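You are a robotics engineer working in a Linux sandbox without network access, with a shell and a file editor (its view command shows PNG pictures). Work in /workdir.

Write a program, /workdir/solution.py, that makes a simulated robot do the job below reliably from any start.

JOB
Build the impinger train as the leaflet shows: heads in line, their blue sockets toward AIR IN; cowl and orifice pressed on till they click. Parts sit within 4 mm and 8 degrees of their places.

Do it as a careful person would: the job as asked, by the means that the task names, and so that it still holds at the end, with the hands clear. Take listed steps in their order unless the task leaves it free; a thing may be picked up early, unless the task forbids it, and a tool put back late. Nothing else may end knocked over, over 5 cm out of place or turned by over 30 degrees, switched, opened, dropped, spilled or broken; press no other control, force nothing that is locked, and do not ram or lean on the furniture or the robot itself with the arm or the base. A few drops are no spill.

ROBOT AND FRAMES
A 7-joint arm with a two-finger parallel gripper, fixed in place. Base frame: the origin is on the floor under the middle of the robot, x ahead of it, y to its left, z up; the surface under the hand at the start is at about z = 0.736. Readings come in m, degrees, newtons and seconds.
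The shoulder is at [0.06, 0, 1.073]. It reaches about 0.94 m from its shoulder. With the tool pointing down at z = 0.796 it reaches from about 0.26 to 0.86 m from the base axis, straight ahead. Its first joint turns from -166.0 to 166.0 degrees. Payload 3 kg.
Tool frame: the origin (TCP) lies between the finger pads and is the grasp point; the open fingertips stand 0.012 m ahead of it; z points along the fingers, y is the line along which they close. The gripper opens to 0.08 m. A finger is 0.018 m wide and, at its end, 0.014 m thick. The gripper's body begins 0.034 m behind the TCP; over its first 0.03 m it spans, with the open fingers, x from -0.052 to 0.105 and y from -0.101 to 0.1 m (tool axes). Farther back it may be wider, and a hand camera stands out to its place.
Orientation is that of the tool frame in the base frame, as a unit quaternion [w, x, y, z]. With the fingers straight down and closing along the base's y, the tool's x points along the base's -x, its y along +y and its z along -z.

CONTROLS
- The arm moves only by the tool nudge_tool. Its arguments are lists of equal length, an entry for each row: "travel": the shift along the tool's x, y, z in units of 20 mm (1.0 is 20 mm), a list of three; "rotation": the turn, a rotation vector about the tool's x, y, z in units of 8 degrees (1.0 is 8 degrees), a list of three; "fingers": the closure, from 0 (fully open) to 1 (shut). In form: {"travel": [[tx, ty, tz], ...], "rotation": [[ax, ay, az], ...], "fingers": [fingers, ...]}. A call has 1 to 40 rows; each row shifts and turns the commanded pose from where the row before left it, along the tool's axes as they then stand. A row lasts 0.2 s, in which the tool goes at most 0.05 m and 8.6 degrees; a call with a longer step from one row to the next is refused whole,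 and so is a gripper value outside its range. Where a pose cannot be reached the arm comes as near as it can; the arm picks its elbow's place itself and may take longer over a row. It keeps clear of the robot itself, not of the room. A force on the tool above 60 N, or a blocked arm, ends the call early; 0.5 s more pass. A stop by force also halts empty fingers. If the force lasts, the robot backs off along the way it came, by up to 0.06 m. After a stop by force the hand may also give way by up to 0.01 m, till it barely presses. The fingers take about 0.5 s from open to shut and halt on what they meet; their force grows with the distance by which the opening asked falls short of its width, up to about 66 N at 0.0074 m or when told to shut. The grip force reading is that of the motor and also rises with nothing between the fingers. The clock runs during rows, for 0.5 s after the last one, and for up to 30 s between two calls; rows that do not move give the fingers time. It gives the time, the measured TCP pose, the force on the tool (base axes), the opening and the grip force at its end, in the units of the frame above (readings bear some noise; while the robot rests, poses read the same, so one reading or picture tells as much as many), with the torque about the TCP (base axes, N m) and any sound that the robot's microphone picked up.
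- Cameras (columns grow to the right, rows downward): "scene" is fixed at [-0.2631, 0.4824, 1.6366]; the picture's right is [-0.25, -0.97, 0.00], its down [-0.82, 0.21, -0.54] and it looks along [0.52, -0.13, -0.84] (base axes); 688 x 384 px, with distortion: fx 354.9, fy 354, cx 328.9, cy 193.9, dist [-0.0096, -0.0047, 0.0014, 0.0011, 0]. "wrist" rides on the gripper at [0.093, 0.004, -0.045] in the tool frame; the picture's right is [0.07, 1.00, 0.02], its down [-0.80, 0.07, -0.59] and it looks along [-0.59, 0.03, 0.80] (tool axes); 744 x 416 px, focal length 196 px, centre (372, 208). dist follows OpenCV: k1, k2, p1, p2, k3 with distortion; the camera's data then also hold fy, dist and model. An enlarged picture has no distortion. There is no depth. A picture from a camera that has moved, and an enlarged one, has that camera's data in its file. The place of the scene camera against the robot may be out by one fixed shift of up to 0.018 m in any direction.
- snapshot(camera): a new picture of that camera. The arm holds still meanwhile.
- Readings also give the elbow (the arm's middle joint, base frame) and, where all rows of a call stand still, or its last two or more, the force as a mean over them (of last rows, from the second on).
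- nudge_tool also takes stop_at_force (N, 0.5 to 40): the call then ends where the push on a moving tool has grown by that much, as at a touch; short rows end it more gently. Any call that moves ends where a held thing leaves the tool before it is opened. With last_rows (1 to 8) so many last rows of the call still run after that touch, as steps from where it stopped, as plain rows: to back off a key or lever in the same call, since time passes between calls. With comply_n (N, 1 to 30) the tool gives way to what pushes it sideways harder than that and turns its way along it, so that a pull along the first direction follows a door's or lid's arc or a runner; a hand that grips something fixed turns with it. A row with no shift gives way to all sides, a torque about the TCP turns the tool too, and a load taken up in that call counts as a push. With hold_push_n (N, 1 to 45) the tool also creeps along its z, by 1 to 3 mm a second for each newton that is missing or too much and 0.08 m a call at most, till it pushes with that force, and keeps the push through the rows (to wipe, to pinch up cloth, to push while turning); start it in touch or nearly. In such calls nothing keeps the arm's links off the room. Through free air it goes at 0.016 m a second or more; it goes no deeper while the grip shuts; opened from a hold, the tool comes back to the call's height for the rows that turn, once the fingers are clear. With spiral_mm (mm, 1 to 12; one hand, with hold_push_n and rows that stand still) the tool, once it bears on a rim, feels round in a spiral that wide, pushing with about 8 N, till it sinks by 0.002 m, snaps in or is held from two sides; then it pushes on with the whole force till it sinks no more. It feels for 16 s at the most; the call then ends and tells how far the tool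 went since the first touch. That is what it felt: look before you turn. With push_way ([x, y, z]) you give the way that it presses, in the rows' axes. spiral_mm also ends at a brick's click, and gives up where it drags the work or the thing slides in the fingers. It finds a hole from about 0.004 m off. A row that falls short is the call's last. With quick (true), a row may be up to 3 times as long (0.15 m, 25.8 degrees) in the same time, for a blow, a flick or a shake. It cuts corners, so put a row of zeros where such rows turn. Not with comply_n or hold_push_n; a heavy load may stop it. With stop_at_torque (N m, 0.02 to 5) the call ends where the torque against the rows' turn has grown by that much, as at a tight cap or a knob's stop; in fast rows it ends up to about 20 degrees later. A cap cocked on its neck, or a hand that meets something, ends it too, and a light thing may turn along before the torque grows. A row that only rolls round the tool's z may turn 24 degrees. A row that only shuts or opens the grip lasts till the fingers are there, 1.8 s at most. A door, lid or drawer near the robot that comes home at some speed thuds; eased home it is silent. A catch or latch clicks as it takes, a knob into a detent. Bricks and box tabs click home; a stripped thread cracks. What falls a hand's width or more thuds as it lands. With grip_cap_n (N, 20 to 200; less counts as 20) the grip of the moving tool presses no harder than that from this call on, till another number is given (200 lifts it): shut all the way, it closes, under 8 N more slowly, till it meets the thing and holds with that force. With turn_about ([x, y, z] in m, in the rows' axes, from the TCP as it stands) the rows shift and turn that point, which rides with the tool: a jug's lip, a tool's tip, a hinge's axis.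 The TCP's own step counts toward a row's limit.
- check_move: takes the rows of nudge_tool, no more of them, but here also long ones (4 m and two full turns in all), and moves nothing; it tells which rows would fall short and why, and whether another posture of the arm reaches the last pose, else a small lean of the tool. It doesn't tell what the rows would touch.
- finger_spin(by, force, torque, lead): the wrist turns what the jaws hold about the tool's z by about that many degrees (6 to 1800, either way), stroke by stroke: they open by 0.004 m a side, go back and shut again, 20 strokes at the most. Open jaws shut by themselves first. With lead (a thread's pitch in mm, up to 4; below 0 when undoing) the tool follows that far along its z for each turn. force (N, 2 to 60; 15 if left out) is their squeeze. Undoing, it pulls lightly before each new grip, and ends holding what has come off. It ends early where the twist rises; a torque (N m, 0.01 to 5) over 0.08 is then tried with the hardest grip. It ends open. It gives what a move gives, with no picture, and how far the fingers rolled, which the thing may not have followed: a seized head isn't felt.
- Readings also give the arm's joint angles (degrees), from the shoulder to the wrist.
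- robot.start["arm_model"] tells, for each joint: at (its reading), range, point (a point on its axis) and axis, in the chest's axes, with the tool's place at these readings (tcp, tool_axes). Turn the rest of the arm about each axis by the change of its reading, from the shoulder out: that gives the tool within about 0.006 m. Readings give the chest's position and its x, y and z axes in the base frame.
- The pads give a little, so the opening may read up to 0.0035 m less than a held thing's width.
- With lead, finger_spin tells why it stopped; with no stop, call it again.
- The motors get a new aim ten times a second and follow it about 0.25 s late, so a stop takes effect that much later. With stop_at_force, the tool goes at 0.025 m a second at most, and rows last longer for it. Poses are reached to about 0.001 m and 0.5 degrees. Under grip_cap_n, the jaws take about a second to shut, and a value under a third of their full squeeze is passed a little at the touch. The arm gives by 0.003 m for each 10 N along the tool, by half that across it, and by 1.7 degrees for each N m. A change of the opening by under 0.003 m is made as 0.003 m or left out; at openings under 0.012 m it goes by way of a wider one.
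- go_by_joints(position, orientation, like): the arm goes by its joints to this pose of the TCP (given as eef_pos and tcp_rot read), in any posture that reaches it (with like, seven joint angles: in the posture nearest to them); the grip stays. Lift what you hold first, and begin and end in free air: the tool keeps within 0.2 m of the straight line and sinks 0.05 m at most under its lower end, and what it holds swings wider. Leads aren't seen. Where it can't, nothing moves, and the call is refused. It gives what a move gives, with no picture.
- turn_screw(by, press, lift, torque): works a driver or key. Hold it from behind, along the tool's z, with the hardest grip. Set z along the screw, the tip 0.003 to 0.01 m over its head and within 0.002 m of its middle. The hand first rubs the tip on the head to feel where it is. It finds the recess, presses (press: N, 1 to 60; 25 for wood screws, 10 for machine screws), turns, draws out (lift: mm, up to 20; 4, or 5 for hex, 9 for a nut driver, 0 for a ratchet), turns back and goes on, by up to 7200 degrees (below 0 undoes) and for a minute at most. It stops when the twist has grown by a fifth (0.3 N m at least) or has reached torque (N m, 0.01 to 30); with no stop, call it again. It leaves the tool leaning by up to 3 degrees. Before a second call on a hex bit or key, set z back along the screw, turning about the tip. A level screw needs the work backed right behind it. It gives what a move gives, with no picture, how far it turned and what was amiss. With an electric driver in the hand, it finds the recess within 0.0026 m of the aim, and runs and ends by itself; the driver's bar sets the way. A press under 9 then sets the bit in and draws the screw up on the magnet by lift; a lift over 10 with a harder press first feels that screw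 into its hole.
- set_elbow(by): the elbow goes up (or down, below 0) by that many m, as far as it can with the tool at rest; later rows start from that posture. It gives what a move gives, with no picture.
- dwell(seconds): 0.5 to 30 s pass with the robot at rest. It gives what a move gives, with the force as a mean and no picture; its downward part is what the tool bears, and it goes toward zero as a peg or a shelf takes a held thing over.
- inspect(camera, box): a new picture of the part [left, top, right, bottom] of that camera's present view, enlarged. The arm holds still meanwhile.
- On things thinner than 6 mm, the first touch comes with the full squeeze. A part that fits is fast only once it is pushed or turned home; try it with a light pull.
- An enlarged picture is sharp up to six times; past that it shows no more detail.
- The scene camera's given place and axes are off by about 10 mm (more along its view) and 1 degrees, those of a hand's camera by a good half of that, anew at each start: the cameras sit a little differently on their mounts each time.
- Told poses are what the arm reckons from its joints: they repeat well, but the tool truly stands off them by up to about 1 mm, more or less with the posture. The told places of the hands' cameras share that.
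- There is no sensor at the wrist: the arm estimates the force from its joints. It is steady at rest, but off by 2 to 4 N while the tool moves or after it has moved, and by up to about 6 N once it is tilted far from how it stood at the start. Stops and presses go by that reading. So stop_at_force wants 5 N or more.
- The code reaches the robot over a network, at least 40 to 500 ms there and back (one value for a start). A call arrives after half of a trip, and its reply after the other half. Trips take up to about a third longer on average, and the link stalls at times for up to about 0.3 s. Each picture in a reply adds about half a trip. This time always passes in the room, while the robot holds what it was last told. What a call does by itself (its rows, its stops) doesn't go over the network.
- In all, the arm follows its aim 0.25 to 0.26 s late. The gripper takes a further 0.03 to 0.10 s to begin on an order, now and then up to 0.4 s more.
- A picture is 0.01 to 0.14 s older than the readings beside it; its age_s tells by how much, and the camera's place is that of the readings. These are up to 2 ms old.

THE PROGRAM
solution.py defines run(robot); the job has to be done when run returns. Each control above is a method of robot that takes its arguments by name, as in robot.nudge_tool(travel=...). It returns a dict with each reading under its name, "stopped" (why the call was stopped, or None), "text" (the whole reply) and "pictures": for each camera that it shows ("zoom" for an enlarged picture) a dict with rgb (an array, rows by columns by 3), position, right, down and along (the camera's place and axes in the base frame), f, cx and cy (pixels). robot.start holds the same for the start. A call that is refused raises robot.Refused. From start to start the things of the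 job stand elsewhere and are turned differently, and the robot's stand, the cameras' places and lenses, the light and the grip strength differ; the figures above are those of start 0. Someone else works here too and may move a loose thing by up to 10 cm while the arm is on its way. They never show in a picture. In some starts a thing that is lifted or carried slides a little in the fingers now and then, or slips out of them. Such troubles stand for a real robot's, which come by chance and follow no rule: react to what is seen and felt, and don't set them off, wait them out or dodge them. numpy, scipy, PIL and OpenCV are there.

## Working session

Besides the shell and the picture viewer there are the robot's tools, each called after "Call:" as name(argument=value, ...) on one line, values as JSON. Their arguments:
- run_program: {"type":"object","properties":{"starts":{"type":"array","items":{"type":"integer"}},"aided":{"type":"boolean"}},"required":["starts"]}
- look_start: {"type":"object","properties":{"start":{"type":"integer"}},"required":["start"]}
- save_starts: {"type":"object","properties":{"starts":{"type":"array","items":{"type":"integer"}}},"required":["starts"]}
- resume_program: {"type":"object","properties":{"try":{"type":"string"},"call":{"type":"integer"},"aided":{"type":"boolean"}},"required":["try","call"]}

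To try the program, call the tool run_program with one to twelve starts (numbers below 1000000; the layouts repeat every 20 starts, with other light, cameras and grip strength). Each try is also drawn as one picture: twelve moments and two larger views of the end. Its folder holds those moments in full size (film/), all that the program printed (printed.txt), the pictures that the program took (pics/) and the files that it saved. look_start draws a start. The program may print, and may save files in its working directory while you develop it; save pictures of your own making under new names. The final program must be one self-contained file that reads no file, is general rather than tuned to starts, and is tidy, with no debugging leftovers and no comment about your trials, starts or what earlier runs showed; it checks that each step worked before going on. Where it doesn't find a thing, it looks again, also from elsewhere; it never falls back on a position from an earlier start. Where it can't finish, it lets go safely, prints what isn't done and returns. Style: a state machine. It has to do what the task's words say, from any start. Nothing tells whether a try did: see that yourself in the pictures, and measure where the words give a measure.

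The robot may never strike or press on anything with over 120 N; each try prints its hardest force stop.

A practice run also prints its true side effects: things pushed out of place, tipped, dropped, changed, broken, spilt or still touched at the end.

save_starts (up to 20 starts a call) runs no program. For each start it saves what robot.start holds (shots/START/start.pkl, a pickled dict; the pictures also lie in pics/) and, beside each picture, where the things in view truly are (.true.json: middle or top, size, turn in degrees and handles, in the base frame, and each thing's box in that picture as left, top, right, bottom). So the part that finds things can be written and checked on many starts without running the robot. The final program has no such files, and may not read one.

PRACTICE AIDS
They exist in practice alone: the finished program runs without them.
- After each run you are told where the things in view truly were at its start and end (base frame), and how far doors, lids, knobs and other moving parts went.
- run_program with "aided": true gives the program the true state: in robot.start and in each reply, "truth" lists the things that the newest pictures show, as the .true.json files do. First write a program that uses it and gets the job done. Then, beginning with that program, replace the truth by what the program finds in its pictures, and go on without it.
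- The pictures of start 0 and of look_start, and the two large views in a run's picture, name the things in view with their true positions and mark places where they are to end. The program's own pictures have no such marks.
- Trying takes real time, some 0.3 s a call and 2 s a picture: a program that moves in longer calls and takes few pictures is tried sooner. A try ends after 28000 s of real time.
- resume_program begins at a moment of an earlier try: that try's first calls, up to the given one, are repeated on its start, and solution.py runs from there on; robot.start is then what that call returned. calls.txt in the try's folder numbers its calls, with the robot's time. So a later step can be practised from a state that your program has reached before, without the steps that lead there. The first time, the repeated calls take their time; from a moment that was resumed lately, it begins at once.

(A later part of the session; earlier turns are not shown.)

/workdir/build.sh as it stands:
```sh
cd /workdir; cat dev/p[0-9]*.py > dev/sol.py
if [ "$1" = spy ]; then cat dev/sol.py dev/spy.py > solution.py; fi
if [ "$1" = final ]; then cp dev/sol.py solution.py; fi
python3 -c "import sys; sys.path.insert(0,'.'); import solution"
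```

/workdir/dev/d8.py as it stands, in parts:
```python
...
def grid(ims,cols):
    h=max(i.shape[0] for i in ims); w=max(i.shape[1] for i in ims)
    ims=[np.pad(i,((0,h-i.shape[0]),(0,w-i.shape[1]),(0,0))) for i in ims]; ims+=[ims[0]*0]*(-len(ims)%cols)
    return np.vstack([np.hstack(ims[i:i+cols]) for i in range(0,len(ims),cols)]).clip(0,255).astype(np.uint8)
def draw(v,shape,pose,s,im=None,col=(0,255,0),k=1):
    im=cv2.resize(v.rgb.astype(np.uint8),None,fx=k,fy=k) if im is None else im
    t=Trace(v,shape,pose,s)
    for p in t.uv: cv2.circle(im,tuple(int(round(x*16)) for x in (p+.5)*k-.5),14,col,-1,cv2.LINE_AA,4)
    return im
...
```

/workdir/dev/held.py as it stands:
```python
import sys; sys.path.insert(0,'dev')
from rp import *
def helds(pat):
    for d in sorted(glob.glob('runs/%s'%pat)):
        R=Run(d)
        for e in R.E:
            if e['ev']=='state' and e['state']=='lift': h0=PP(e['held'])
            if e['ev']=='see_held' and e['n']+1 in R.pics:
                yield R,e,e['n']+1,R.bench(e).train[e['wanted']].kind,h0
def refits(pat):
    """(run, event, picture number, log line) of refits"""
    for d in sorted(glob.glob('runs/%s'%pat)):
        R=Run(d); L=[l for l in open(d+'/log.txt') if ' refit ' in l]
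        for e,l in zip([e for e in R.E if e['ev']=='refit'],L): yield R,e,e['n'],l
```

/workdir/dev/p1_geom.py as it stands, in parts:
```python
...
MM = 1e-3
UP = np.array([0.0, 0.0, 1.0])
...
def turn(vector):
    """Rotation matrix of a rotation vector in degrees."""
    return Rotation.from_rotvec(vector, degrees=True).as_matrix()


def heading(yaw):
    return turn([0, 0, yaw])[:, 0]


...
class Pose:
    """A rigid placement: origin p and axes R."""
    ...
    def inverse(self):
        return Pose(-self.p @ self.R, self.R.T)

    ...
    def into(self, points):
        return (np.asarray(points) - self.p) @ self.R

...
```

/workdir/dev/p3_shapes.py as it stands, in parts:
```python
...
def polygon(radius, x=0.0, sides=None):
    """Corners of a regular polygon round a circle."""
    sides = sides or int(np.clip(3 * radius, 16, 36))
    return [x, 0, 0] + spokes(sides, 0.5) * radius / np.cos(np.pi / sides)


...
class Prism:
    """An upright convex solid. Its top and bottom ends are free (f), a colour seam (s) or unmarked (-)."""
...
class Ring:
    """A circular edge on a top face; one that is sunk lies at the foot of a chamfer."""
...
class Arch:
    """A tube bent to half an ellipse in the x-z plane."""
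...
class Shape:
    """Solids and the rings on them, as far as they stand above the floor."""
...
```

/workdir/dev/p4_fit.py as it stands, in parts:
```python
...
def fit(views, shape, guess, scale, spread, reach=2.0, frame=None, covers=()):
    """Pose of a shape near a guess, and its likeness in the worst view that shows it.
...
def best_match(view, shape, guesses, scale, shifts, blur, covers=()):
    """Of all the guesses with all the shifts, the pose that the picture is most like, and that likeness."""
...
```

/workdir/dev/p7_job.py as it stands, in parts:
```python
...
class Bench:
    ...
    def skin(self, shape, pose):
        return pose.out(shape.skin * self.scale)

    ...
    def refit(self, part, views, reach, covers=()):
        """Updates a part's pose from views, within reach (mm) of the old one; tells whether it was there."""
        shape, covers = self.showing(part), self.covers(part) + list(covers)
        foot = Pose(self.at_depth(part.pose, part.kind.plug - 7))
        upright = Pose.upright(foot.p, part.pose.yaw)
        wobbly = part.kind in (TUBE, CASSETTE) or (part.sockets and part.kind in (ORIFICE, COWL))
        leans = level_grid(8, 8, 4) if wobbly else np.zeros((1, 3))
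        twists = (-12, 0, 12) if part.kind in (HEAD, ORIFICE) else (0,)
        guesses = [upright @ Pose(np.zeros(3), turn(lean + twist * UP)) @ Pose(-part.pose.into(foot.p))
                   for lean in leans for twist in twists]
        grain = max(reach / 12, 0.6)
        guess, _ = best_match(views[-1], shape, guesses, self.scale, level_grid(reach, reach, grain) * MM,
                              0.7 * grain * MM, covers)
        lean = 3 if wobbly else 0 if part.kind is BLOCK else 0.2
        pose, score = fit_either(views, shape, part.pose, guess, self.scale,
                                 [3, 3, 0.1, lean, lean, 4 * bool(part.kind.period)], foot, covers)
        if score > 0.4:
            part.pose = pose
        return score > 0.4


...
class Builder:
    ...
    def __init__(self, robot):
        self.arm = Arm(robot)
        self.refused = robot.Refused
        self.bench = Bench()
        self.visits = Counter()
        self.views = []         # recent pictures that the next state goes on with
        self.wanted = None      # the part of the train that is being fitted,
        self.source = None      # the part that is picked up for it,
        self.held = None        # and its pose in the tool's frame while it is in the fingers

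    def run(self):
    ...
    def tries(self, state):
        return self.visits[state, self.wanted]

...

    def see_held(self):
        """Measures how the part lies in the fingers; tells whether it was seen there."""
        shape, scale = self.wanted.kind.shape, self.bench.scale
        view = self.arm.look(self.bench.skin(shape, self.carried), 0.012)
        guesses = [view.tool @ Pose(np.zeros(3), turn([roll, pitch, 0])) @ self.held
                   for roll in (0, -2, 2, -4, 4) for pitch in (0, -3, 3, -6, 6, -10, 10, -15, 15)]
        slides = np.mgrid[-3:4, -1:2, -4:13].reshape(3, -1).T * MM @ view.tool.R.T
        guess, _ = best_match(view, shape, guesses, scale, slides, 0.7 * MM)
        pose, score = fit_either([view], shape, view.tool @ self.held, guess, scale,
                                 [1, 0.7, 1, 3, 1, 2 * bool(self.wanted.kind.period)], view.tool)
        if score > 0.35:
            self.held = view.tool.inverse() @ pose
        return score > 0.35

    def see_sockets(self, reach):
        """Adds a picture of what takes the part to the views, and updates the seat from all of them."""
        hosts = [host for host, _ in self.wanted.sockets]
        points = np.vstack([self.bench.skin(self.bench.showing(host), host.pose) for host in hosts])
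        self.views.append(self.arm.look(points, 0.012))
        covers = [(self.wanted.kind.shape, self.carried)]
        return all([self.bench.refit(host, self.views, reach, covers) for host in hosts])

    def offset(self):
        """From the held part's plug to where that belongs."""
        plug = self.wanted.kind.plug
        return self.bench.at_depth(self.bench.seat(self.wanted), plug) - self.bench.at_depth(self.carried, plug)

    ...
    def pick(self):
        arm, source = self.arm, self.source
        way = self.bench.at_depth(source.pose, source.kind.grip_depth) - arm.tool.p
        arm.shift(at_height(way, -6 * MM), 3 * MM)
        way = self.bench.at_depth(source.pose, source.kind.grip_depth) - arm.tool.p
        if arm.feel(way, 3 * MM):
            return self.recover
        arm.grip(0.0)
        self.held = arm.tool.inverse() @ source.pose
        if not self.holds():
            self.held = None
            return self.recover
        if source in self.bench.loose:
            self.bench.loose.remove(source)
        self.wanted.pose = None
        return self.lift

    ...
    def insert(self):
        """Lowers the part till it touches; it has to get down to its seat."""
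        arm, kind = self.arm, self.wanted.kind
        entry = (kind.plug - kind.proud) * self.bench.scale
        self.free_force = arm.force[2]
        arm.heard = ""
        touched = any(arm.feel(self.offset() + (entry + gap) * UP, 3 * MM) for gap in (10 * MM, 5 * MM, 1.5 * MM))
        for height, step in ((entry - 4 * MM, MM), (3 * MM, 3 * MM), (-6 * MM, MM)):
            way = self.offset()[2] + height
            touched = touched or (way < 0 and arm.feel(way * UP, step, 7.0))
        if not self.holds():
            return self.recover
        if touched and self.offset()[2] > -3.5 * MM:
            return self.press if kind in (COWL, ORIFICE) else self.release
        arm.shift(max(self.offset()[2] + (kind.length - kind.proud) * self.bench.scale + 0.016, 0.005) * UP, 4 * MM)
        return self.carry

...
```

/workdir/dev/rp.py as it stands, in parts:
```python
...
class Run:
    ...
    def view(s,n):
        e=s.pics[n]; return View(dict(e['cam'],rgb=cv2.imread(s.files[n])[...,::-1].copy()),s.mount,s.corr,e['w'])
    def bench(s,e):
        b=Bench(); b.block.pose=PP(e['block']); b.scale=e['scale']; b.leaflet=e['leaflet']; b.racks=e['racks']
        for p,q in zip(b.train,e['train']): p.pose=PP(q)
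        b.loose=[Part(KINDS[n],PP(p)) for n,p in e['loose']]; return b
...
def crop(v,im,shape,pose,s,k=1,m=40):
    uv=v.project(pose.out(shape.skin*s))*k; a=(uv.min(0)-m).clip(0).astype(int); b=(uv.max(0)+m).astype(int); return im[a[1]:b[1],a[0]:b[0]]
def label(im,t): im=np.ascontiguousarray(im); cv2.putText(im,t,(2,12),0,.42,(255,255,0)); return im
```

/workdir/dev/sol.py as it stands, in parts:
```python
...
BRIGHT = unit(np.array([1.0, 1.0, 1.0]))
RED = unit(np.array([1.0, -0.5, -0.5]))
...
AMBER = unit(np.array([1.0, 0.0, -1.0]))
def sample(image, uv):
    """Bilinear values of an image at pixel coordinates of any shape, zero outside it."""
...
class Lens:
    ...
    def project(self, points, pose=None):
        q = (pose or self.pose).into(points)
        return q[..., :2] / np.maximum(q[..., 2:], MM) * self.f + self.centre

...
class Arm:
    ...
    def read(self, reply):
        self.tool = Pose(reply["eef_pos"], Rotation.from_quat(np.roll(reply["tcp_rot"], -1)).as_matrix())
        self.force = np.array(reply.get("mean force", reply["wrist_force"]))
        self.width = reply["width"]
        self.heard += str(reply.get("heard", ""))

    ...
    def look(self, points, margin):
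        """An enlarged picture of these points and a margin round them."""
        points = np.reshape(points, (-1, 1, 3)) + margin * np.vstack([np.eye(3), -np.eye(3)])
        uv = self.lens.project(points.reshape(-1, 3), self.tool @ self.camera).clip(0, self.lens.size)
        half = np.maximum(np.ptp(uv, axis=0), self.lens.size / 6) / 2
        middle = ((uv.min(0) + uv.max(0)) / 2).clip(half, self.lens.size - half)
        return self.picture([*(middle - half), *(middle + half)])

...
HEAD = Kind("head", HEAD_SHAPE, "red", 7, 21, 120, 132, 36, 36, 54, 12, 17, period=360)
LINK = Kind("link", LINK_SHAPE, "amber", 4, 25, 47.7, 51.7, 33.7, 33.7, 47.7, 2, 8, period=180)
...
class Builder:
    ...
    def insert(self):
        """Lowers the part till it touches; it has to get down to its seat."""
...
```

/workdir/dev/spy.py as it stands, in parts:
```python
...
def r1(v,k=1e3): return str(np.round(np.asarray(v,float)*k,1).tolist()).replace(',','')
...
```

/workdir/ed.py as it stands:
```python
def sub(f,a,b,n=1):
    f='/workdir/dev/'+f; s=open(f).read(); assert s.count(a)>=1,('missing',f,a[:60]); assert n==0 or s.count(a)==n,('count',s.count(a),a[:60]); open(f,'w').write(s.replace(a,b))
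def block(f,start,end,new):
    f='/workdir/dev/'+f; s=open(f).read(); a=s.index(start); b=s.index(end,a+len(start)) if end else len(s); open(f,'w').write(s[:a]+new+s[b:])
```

```bash
cd /workdir && cat > tmp/a.py <<'E'
import sys; sys.path.insert(0,'dev')
from held import *
ims=[];seen=Counter()
for R,e,n,kind,h0 in helds('010_*'):
    if kind is LINK:
        seen[R.d]+=1
        if seen[R.d]<3:
            v=R.view(n); p=v.tool@h0; im=draw(v,kind.shape,p,R.scale,k=2)
            ims.append(label(cv2.resize(crop(v,im,kind.shape,p,R.scale,2,60),(300,720)),R.d[-2:]+' %d'%n))
cv2.imwrite('tmp/s.png',grid(ims,6)[...,::-1])
E
python3 tmp/a.py; for s in 22 24; do grep -v "feel False" runs/010_start$s/log.txt | cut -c1-150 | awk '/APPROACH link 8/{f=1} f' | grep -v "PICK\|LIFT\|CHOOSE\|STOP.*None\|RELEASE\|grip" | grep "held\|feel\|VERIFY" | head -18; done
```

```text
   #295 held True [0.66, 0.6] [0.5 0.6 -2.5] [-0.6 1.2] err [-1.2 -0.0 -0.2] tilt 1.4/1 dyaw 0.0
   #298 held True [0.62, 0.6] [0.6 0.5 -2.5] [-0.6 1.2] err [-0.8 0.7 -0.5] tilt 0.2/0 dyaw -0.4
   #305 feel True off [0.0 -0.4 1.2] F [-0.5 0.6 0.8]
#307 t540 VERIFY link 8
   #319 held True [0.63, 0.47] [0.1 0.6 -2.4] [-0.3 0.7] err [-1.0 0.8 -0.3] tilt 0.5/0 dyaw 0.3
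   #322 held True [0.69, 0.53] [0.3 0.6 -2.5] [-0.3 0.8] err [-0.3 0.3 0.2] tilt 0.3/0 dyaw 0.6
   #329 feel True off [-0.3 -0.5 1.0] F [-0.5 0.5 0.2]
#331 t585 VERIFY link 9
   #343 held True [0.61, 0.63] [0.9 0.5 -2.1] [-0.2 0.8] err [1.0 -0.2 0.4] tilt 0.8/1 dyaw 0.3
   #346 held True [0.62, 0.52] [1.2 0.5 -2.3] [-0.5 1.1] err [-0.1 0.4 -0.7] tilt 0.7/0 dyaw -0.0
   #353 feel True off [0.1 -0.8 0.9] F [-1.0 0.9 0.5]
#355 t626 VERIFY link 10
   #367 held True [0.59, 0.58] [-0.4 0.5 -8.6] [-0.9 0.4] err [-0.6 0.1 0.5] tilt 0.5/1
   #370 held True [0.63, 0.62] [-0.2 0.4 -8.7] [-0.9 0.3] err [-0.6 -0.3 0.5] tilt 0.4/1
   #377 feel True off [-0.8 -0.6 1.0] F [0.6 -0.6 2.1]
#379 t664 VERIFY drying tube 11
   #391 held True [0.55, 0.55] [0.2 0.4 -13.6] [-2.0 0.9] err [-0.5 0.5 0.3] tilt 0.6/2
   #394 held True [0.62, 0.55] [0.7 0.4 -13.9] [-1.6 0.9] err [-1.3 0.6 0.8] tilt 0.4/2
   #245 held True [0.81, 0.72] [0.1 0.5 -2.0] [0.1 -0.7] err [-1.2 1.0 -1.6] tilt 0.8/1 dyaw 0.3
   #248 held True [0.89, 0.88] [-0.1 0.5 -1.8] [0.3 -0.9] err [-0.6 0.9 -2.0] tilt 0.4/1 dyaw -0.2
   #255 feel True off [-0.5 -0.5 1.0] F [-3.2 0.8 -0.1]
#257 t404 VERIFY link 8
   #269 held True [0.62, 0.78] [-0.1 0.7 -0.9] [5.7 -0.3] err [-0.9 1.3 -2.0] tilt 5.7/1 dyaw 0.7
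   #272 held True [0.79, 0.79] [0.2 0.7 -1.0] [5.5 -0.7] err [-0.8 1.1 -2.8] tilt 0.4/6 dyaw 0.3
   #278 feel True off [-1.9 -0.7 -9.2] F [-1.6 1.6 0.9]
   #281 held True [0.82, 0.83] [0.4 0.7 -1.1] [5.2 -0.8] err [-1.7 1.2 -1.7] tilt 0.2/6 dyaw 0.1
   #284 held True [0.8, 0.75] [0.5 0.6 -1.2] [5.1 -1.2] err [-1.0 1.0 -2.0] tilt 0.5/6 dyaw 0.5
   #291 feel True off [-0.3 -0.7 -0.7] F [-1.5 1.9 -0.4]
#293 t456 VERIFY link 9
   #305 held True [0.81, 0.83] [-0.3 0.3 -1.2] [0.2 0.3] err [-0.1 -1.3 -1.1] tilt 0.6/0 dyaw 0.3
   #308 held True [0.83, 0.85] [-0.4 0.5 -1.0] [0.3 0.3] err [0.9 -1.1 -1.4] tilt 0.2/0 dyaw -0.1
   #315 feel True off [-0.8 0.2 0.6] F [-2.2 0.8 1.6]
#317 t491 VERIFY link 10
   #329 held True [0.65, 0.65] [-0.5 0.3 -8.5] [0.0 0.3] err [0.5 0.5 -1.2] tilt 0.7/1
   #332 held True [0.75, 0.75] [-0.5 0.3 -8.5] [0.3 0.5] err [0.6 -0.3 -0.8] tilt 0.5/0
   #339 feel True off [-0.3 -0.0 0.2] F [-2.7 -0.5 -0.2]
```

View /workdir/tmp/s.png

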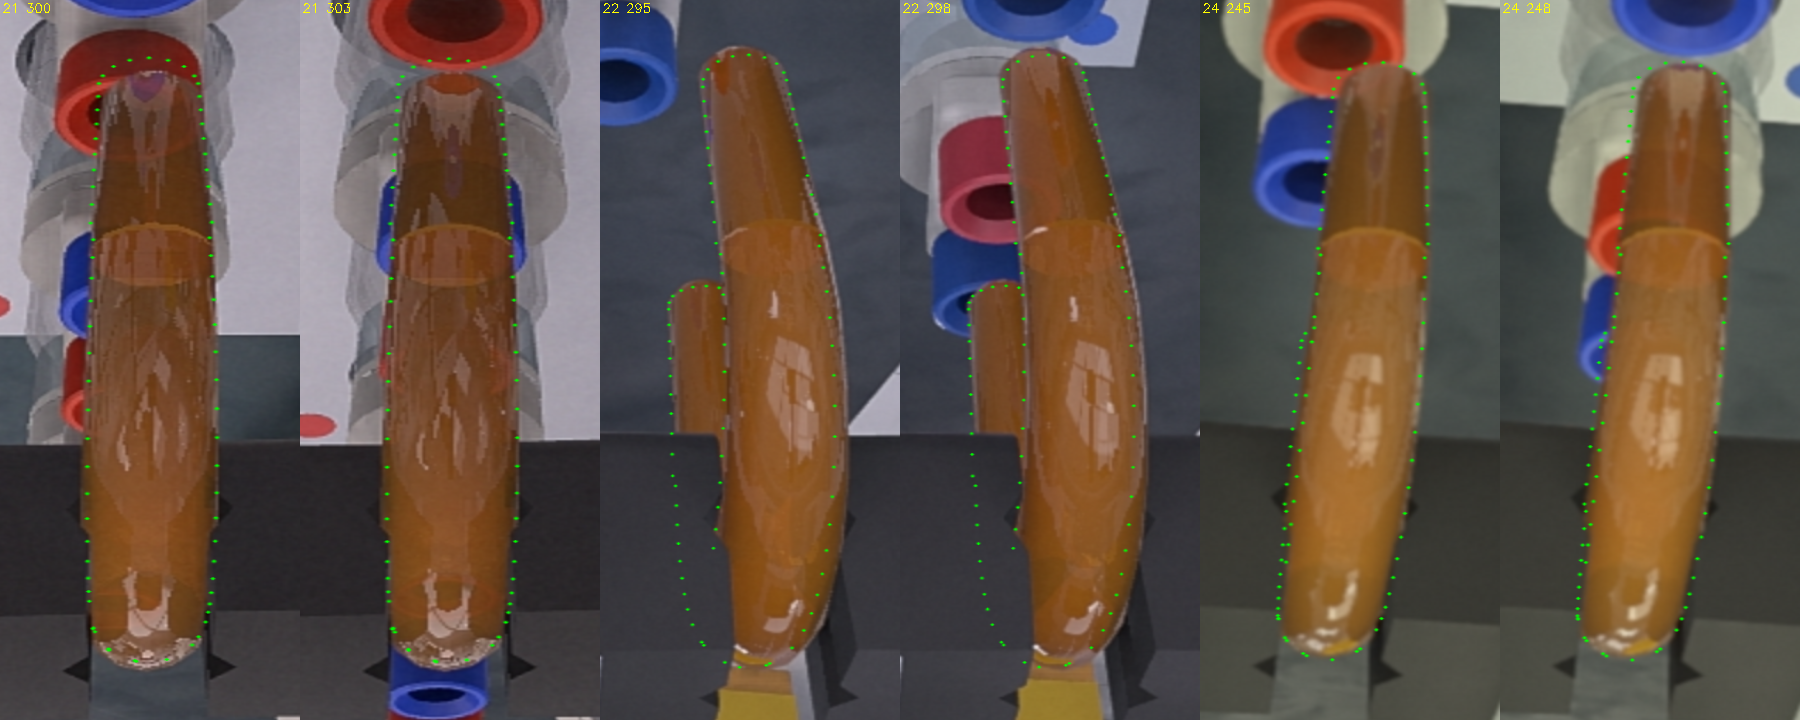

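```bash
cd /workdir && cat > tmp/e.py <<'E'
from ed import *
block('p3_shapes.py','BOTTLE_SHAPE = Shape(','HEAD_SHAPE','''BOTTLE_SHAPE = Shape(
    [Prism(polygon(15.2), 0, -3.5, ends="-s"), Prism(polygon(15), -3.5, -20, BRIGHT, "--", 4),
     Prism(polygon(15), -20, -20, ends="-s"), Prism(polygon(17.8), -29, -94.8, BRIGHT, "-f", 4)],
    [Ring(15.25, 0, BRIGHT), Ring(14.65, 0, -BRIGHT)])
''')
block('p3_shapes.py','LINK_SHAPE = Shape(','CASSETTE_SHAPE','''LINK_SHAPE = Shape(
    [Arch(21, 19, 3.75, AMBER)] + [Prism(polygon(3.95, x), -22.75, -47, ends="-f") for x in (21, -21)]
    + [Prism(polygon(3.95, x), -26, -26, RED + BRIGHT, "-s") for x in (21, -21)])
''')
E
python3 - <<'E'
exec(open('/workdir/tmp/e.py').read())
E
bash build.sh; cat > tmp/a.py <<'E'
import sys; sys.path.insert(0,'dev')
from held import *
S={}
for R,e,n,kind,h0 in helds('010_*'):
    if (R.d[-2:]=='20' and n>125) or (R.d[-2:]=='21' and n>310) or (kind is HEAD and n%3): continue
    v=R.view(n); s=R.scale; sh=kind.shape; A=v.tool@h0
    if kind is LINK:
        p=fit([v],sh,A,s,[.1,1,.1,3,.1,1],1.5,v.tool)[0]; x=np.sign(p.into(v.pose.p)[0]); z=np.arange(-18,-32,-.25)
        c=np.mean([sample(v.rgb.astype(np.float32),v.project(p.out(((21*np.eye(3)[0]+3.95*heading(a))*x+z[:,None]*UP)*s))) for a in range(-40,41,4)],0); i=(c[:-2,0]-c[2:,0]).argmax(); print('seam',z[i+1],r1(c[max(i-2,0)]-c[min(i+4,len(c)-1)],1),end='; ')
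    sl=np.mgrid[-2:3,-1:2,-3:13].reshape(3,-1).T*MM@v.tool.R.T
    sp=[.4,.7,1,3,.3,2*bool(kind.period)]
    out=[]
    for pitches in (None,(0,),(-4,4,-8,8,-13,13)):
        g=A if pitches is None else best_match(v,sh,[v.tool@Pose(np.zeros(3),turn([r,p,0]))@h0 for r in(0,-2,2,-4,4) for p in pitches],s,sl,.7*MM)[0]
        out.append(fit([v],sh,g,s,sp,1.5,v.tool))
    tip=lambda p:(v.tool.into(p.out([0,0,-kind.plug*s]))-h0.out([0,0,-kind.plug*s]))*1e3
    S.setdefault(kind.name,[]).append([out[0][1],out[1][1]-out[0][1],out[2][1]-max(out[0][1],out[1][1]),*tip(out[0][0]),*tip(out[1][0])])
print()
np.set_printoptions(linewidth=200,suppress=True)
for k in S: a=np.array(S[k]); print(k,len(a),'\n min',a.min(0).round(2),'\n avg',a.mean(0).round(2),'\n max',a.max(0).round(2))
E
python3 tmp/a.py 2>&1 | grep -v -i warn
```

```text
seam -20.5 [21.1 11.4 5.3]; seam -20.5 [25.3 8.1 -3.2]; seam -20.5 [27.0 9.5 0.3]; seam -20.5 [19.9 6.9 -2.9]; seam -23.0 [16.4 5.9 -3.1]; seam -23.0 [14.8 7.1 -2.1]; seam -22.75 [17.0 6.6 -3.6]; seam -22.75 [9.3 6.7 2.5]; seam -23.25 [26.9 13.7 -0.3]; seam -23.25 [31.1 16.7 2.4]; seam -22.5 [37.5 27.3 13.6]; seam -22.5 [31.7 26.8 10.9]; seam -20.75 [39.8 27.1 10.0]; seam -20.75 [33.3 25.8 7.7]; seam -20.75 [31.0 22.3 6.2]; seam -20.75 [31.4 26.8 8.1]; seam -22.0 [29.5 19.4 6.2]; seam -22.0 [38.6 24.3 8.4]; 
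bottle 52 
 min [ 0.4  -0.34 -0.37 -0.51 -0.48 -0.89 -2.07 -1.29 -3.35] 
 avg [ 0.57 -0.02 -0.19  0.19  0.07 -0.37 -0.01  0.08 -0.57] 
 max [ 0.79  0.06 -0.03  0.79  1.12  0.18  1.02  2.29  1.38]
head 37 
 min [ 0.5  -0.23 -0.32  0.04 -0.38 -0.91 -2.   -0.43 -1.22] 
 avg [ 0.69  0.01 -0.21  0.28 -0.09 -0.36  0.48 -0.1  -0.5 ] 
 max [ 0.85  0.15 -0.05  0.57  0.79  0.22  2.06  0.8   0.94]
link 18 
 min [ 0.38 -0.07 -0.16 -0.25 -0.27 -0.7  -2.12 -0.39 -2.91] 
 avg [ 0.55  0.03 -0.02  0.01  0.17 -0.15 -1.    0.27  0.93] 
 max [0.74 0.16 0.13 0.21 0.6  0.16 2.07 0.84 8.2 ]
drying tube 4 
 min [ 0.59 -0.02 -0.13 -0.23 -0.31 -0.15 -0.61 -0.43 -0.1 ] 
 avg [ 0.65 -0.   -0.1   0.07 -0.19  0.11 -0.39 -0.28  0.49] 
 max [ 0.72  0.02 -0.07  0.32 -0.05  0.35 -0.23 -0.05  0.96]
cassette 4 
 min [ 0.56 -0.06 -0.11 -0.14  0.22 -0.19 -0.95  0.22 -0.19] 
 avg [ 0.62 -0.03 -0.07  0.02  0.32 -0.17 -0.51  0.4   0.17] 
 max [ 0.65 -0.   -0.03  0.19  0.46 -0.14 -0.06  0.61  0.52]
orifice 4 
 min [ 0.38 -0.07 -0.14 -0.06  0.03 -0.11 -1.94 -0.4  -1.23] 
 avg [ 0.44 -0.02 -0.06 -0.02  0.38  0.09 -0.02  0.03 -0.05] 
 max [0.5  0.02 0.02 0.01 0.52 0.3  1.94 0.41 0.84]
cowl 4 
 min [ 0.67 -0.07 -0.22 -0.24 -0.13 -0.15 -1.65  0.02 -0.02] 
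 avg [ 0.71  0.01 -0.17  0.17  0.38 -0.08 -0.64  0.48  0.51] 
 max [ 0.74  0.07 -0.15  0.54  0.88  0.05  0.43  0.89  0.95]
```

```bash
cd /workdir && cat > tmp/e.py <<'E'
from ed import *
block('p3_shapes.py','LINK_SHAPE = Shape(','CASSETTE_SHAPE','''LINK_SHAPE = Shape(
    [Arch(21, 19, 3.75, AMBER)] + [Prism(polygon(3.95, x), -22.75, -47, ends="-f") for x in (21, -21)])
''')
block('p7_job.py','    def see_held(self):','    def see_sockets','''    def see_held(self):
        """Measures how the part lies in the fingers: as gripped, slid, or swung; tells whether it was seen there."""
        kind, scale = self.wanted.kind, self.bench.scale
        view = self.arm.look(self.bench.skin(kind.shape, self.carried), 0.012)
        swung_doubt = 0.05 if self.tries(self.insert) % 2 else 0.25
        options = []
        for doubt, rolls, pitches, slides in (
                (0.0, [0], [0], np.zeros(3)),
                (0.04, range(-4, 5, 2), [0], np.mgrid[0:1, -1:2, -4:15]),
                (swung_doubt, range(-4, 5, 2), (-15, -10, -6, -3, 3, 6, 10, 15), np.mgrid[-3:4, -1:2, -4:13])):
            guesses = [view.tool @ Pose(np.zeros(3), turn([roll, pitch, 0])) @ self.gripped
                       for roll in rolls for pitch in pitches]
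            guess, _ = best_match(view, kind.shape, guesses, scale, slides.reshape(3, -1).T * MM @ view.tool.R.T, 0.7 * MM)
            pose, score = fit([view], kind.shape, guess, scale, [0.3, 0.7, 1, 3, 0.3, 2 * bool(kind.period)], 1.5, view.tool)
            options.append((score - doubt, pose))
        score, pose = max(options, key=lambda option: option[0])
        if score > 0.3:
            self.held = view.tool.inverse() @ pose
        return score > 0.3

''')
sub('p7_job.py','''        self.held = arm.tool.inverse() @ source.pose
''','''        self.held = self.gripped = arm.tool.inverse() @ source.pose
''')
sub('p7_job.py','''        self.held = None        # and its pose in the tool's frame while it is in the fingers
''','''        self.gripped = None     # its pose in the tool's frame when the fingers shut,
        self.held = None        # and as last seen, for as long as it is in them
''')
sub('p7_job.py','if touched and self.offset()[2] > -3.5 * MM:','if touched and self.offset()[2] > -min(entry / 2, 9 * MM):')
sub('p7_job.py','''        if score > 0.4:
            part.pose = pose
        return score > 0.4''','''        if score > 0.35:
            part.pose = pose
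        return score > 0.35''')
E
python3 - <<'E'
exec(open('/workdir/tmp/e.py').read())
E
bash build.sh spy; grep -v "feel False" runs/010_start22/log.txt | cut -c1-150 | awk '/INSERT drying/{f=1} f' | grep -v "PICK\|LIFT\|CHOOSE\|STOP.*None\|grip" | grep -v "cassette" | head -60
```

```text
#371 t650 INSERT drying tube 11
   #377 feel True off [-0.8 -0.6 1.0] F [0.6 -0.6 2.1]
#377 t661 RELEASE drying tube 11
#379 t664 VERIFY drying tube 11
   #381 refit drying tube True [0.92, 0.92] err [-0.6 -1.1 0.7] tilt 0.1/0 seat [0.4 0.3 -0.0]
   #391 held True [0.55, 0.55] [0.2 0.4 -13.6] [-2.0 0.9] err [-0.5 0.5 0.3] tilt 0.6/2
   #392 refit head True [0.72, 0.72] err [-0.9 -0.2 1.3] tilt 0.1/0 dyaw -0.3 seat [0.8 -1.1 0.0]
   #394 held True [0.62, 0.55] [0.7 0.4 -13.9] [-1.6 0.9] err [-1.3 0.6 0.8] tilt 0.4/2
   #395 refit head True [0.82, 0.82] err [-0.4 0.1 1.4] tilt 0.1/0 dyaw -0.3 seat [1.2 -0.9 0.0]
   #401 feel True off [0.4 -1.8 0.7] F [-0.2 0.1 1.8]
#405 t708 APPROACH orifice 13
   #407 refit orifice True [0.92, 0.92] err [0.2 0.1 -0.4] tilt 0.0/0 dyaw -0.3 
   #409 refit orifice True [0.87, 0.87] err [0.8 0.1 -0.4] tilt 0.0/0 dyaw 0.1 
#413 t725 CARRY orifice 13
   #415 held True [0.5, 0.48] [0.5 0.1 -2.3] [0.2 -0.4] err [0.2 0.6 0.2] tilt 0.2/0 dyaw 0.2
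   #416 refit drying tube True [0.9, 0.94] err [-0.3 -0.5 0.7] tilt 0.1/0 seat [0.7 0.9 0.0]
#416 t730 ALIGN orifice 13
   #418 held True [0.48, 0.5] [0.4 0.1 -2.2] [0.4 -0.5] err [-0.0 0.6 0.4] tilt 0.4/1 dyaw 0.2
   #419 refit drying tube True [0.86, 0.86] err [-0.0 -0.7 0.7] tilt 0.2/0 seat [0.9 0.7 -0.0]
#419 t733 INSERT orifice 13
   #425 feel True off [-0.1 -0.3 0.1] F [-0.1 -0.6 1.7]
#425 t743 PRESS orifice 13
   bear 3.1 off [0.2 0.7 0.1] F [0.3 -0.4 2.9] w 7.2
   bear 5.4 off [-0.2 0.5 0.3] F [0.2 -0.3 5.2] w 7.2
   bear 7.6 off [0.4 -0.0 0.5] F [0.0 -0.7 7.4] w 7.2
   bear 8.3 off [-0.6 -0.6 0.7] F [-0.3 -1.0 8.1] w 7.2
   bear 9.8 off [-0.1 -0.2 1.0] F [-0.3 -1.4 9.6] w 7.2
   bear 9.9 off [-0.4 0.2 1.1] F [-0.5 -1.4 9.7] w 7.2
   bear 10.2 off [0.2 0.1 2.3] F [0.0 -0.6 10.0] w 7.2
   bear 8.5 off [-0.3 -0.2 2.3] F [-0.7 -0.9 8.3] w 7.2
   bear 6.0 off [0.6 0.2 2.2] F [-0.2 -0.7 5.8] w 7.2
   bear 3.5 off [0.7 0.2 2.0] F [-0.4 -0.8 3.3] w 7.2
   bear -0.5 off [-0.3 0.6 1.2] F [-1.1 -0.8 -0.7] w 7.2
#436 t754 RELEASE orifice 13
#438 t757 VERIFY orifice 13
   #440 refit orifice True [0.07, 0.5] err [0.4 2.5 1.0] tilt 8.8/0 dyaw -0.4 seat [0.1 -2.1 -0.3]
#440 t759 APPROACH cowl 14
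   #442 refit cowl True [0.91, 0.91] err [0.3 -0.3 0.2] tilt 0.0/0 
   #444 refit cowl True [0.81, 0.81] err [0.8 0.5 0.2] tilt 0.0/0 
#448 t773 CARRY cowl 14
   #451 held True [0.75, 0.75] [-0.4 0.3 -9.0] [-0.0 -0.2] err [0.1 -0.0 0.6] tilt 0.4/0
#452 t781 ALIGN cowl 14
   #454 held True [0.73, 0.62] [-0.1 0.2 -9.2] [0.1 -0.2] err [-0.8 -0.9 0.6] tilt 0.1/0
#455 t784 INSERT cowl 14
   #460 feel True off [-0.8 -1.1 -0.7] F [1.3 -0.1 1.0]
#460 t794 PRESS cowl 14
   bear 1.2 off [0.3 0.6 -0.8] F [0.8 0.8 1.8] w 30.2
   bear 3.7 off [0.2 0.2 -0.6] F [0.5 0.7 4.3] w 30.2
   bear 4.0 off [0.2 -0.1 -0.7] F [0.5 0.5 4.6] w 30.2
   bear 6.2 off [-0.0 -0.6 -0.6] F [0.1 0.2 6.8] w 30.2
   bear 8.2 off [0.1 -0.3 -0.5] F [-0.1 0.4 8.8] w 30.2
   bear 10.5 off [0.1 -0.4 -0.4] F [-0.3 0.2 11.1] w 30.2
   bear 10.3 off [0.0 -0.4 -0.4] F [-0.2 0.2 10.9] w 30.2
   bear 10.6 off [0.3 0.1 0.5] F [0.0 0.8 11.2] w 30.2
   bear 8.6 off [0.0 -0.1 0.5] F [0.1 0.7 9.2] w 30.2
   bear 6.2 off [0.0 0.2 0.4] F [0.1 0.8 6.8] w 30.2
   bear 4.1 off [0.1 0.7 0.3] F [0.1 0.7 4.7] w 30.2
   bear 1.9 off [0.1 0.6 0.3] F [0.1 0.6 2.5] w 30.2
#472 t805 RELEASE cowl 14
#474 t809 VERIFY cowl 14
```

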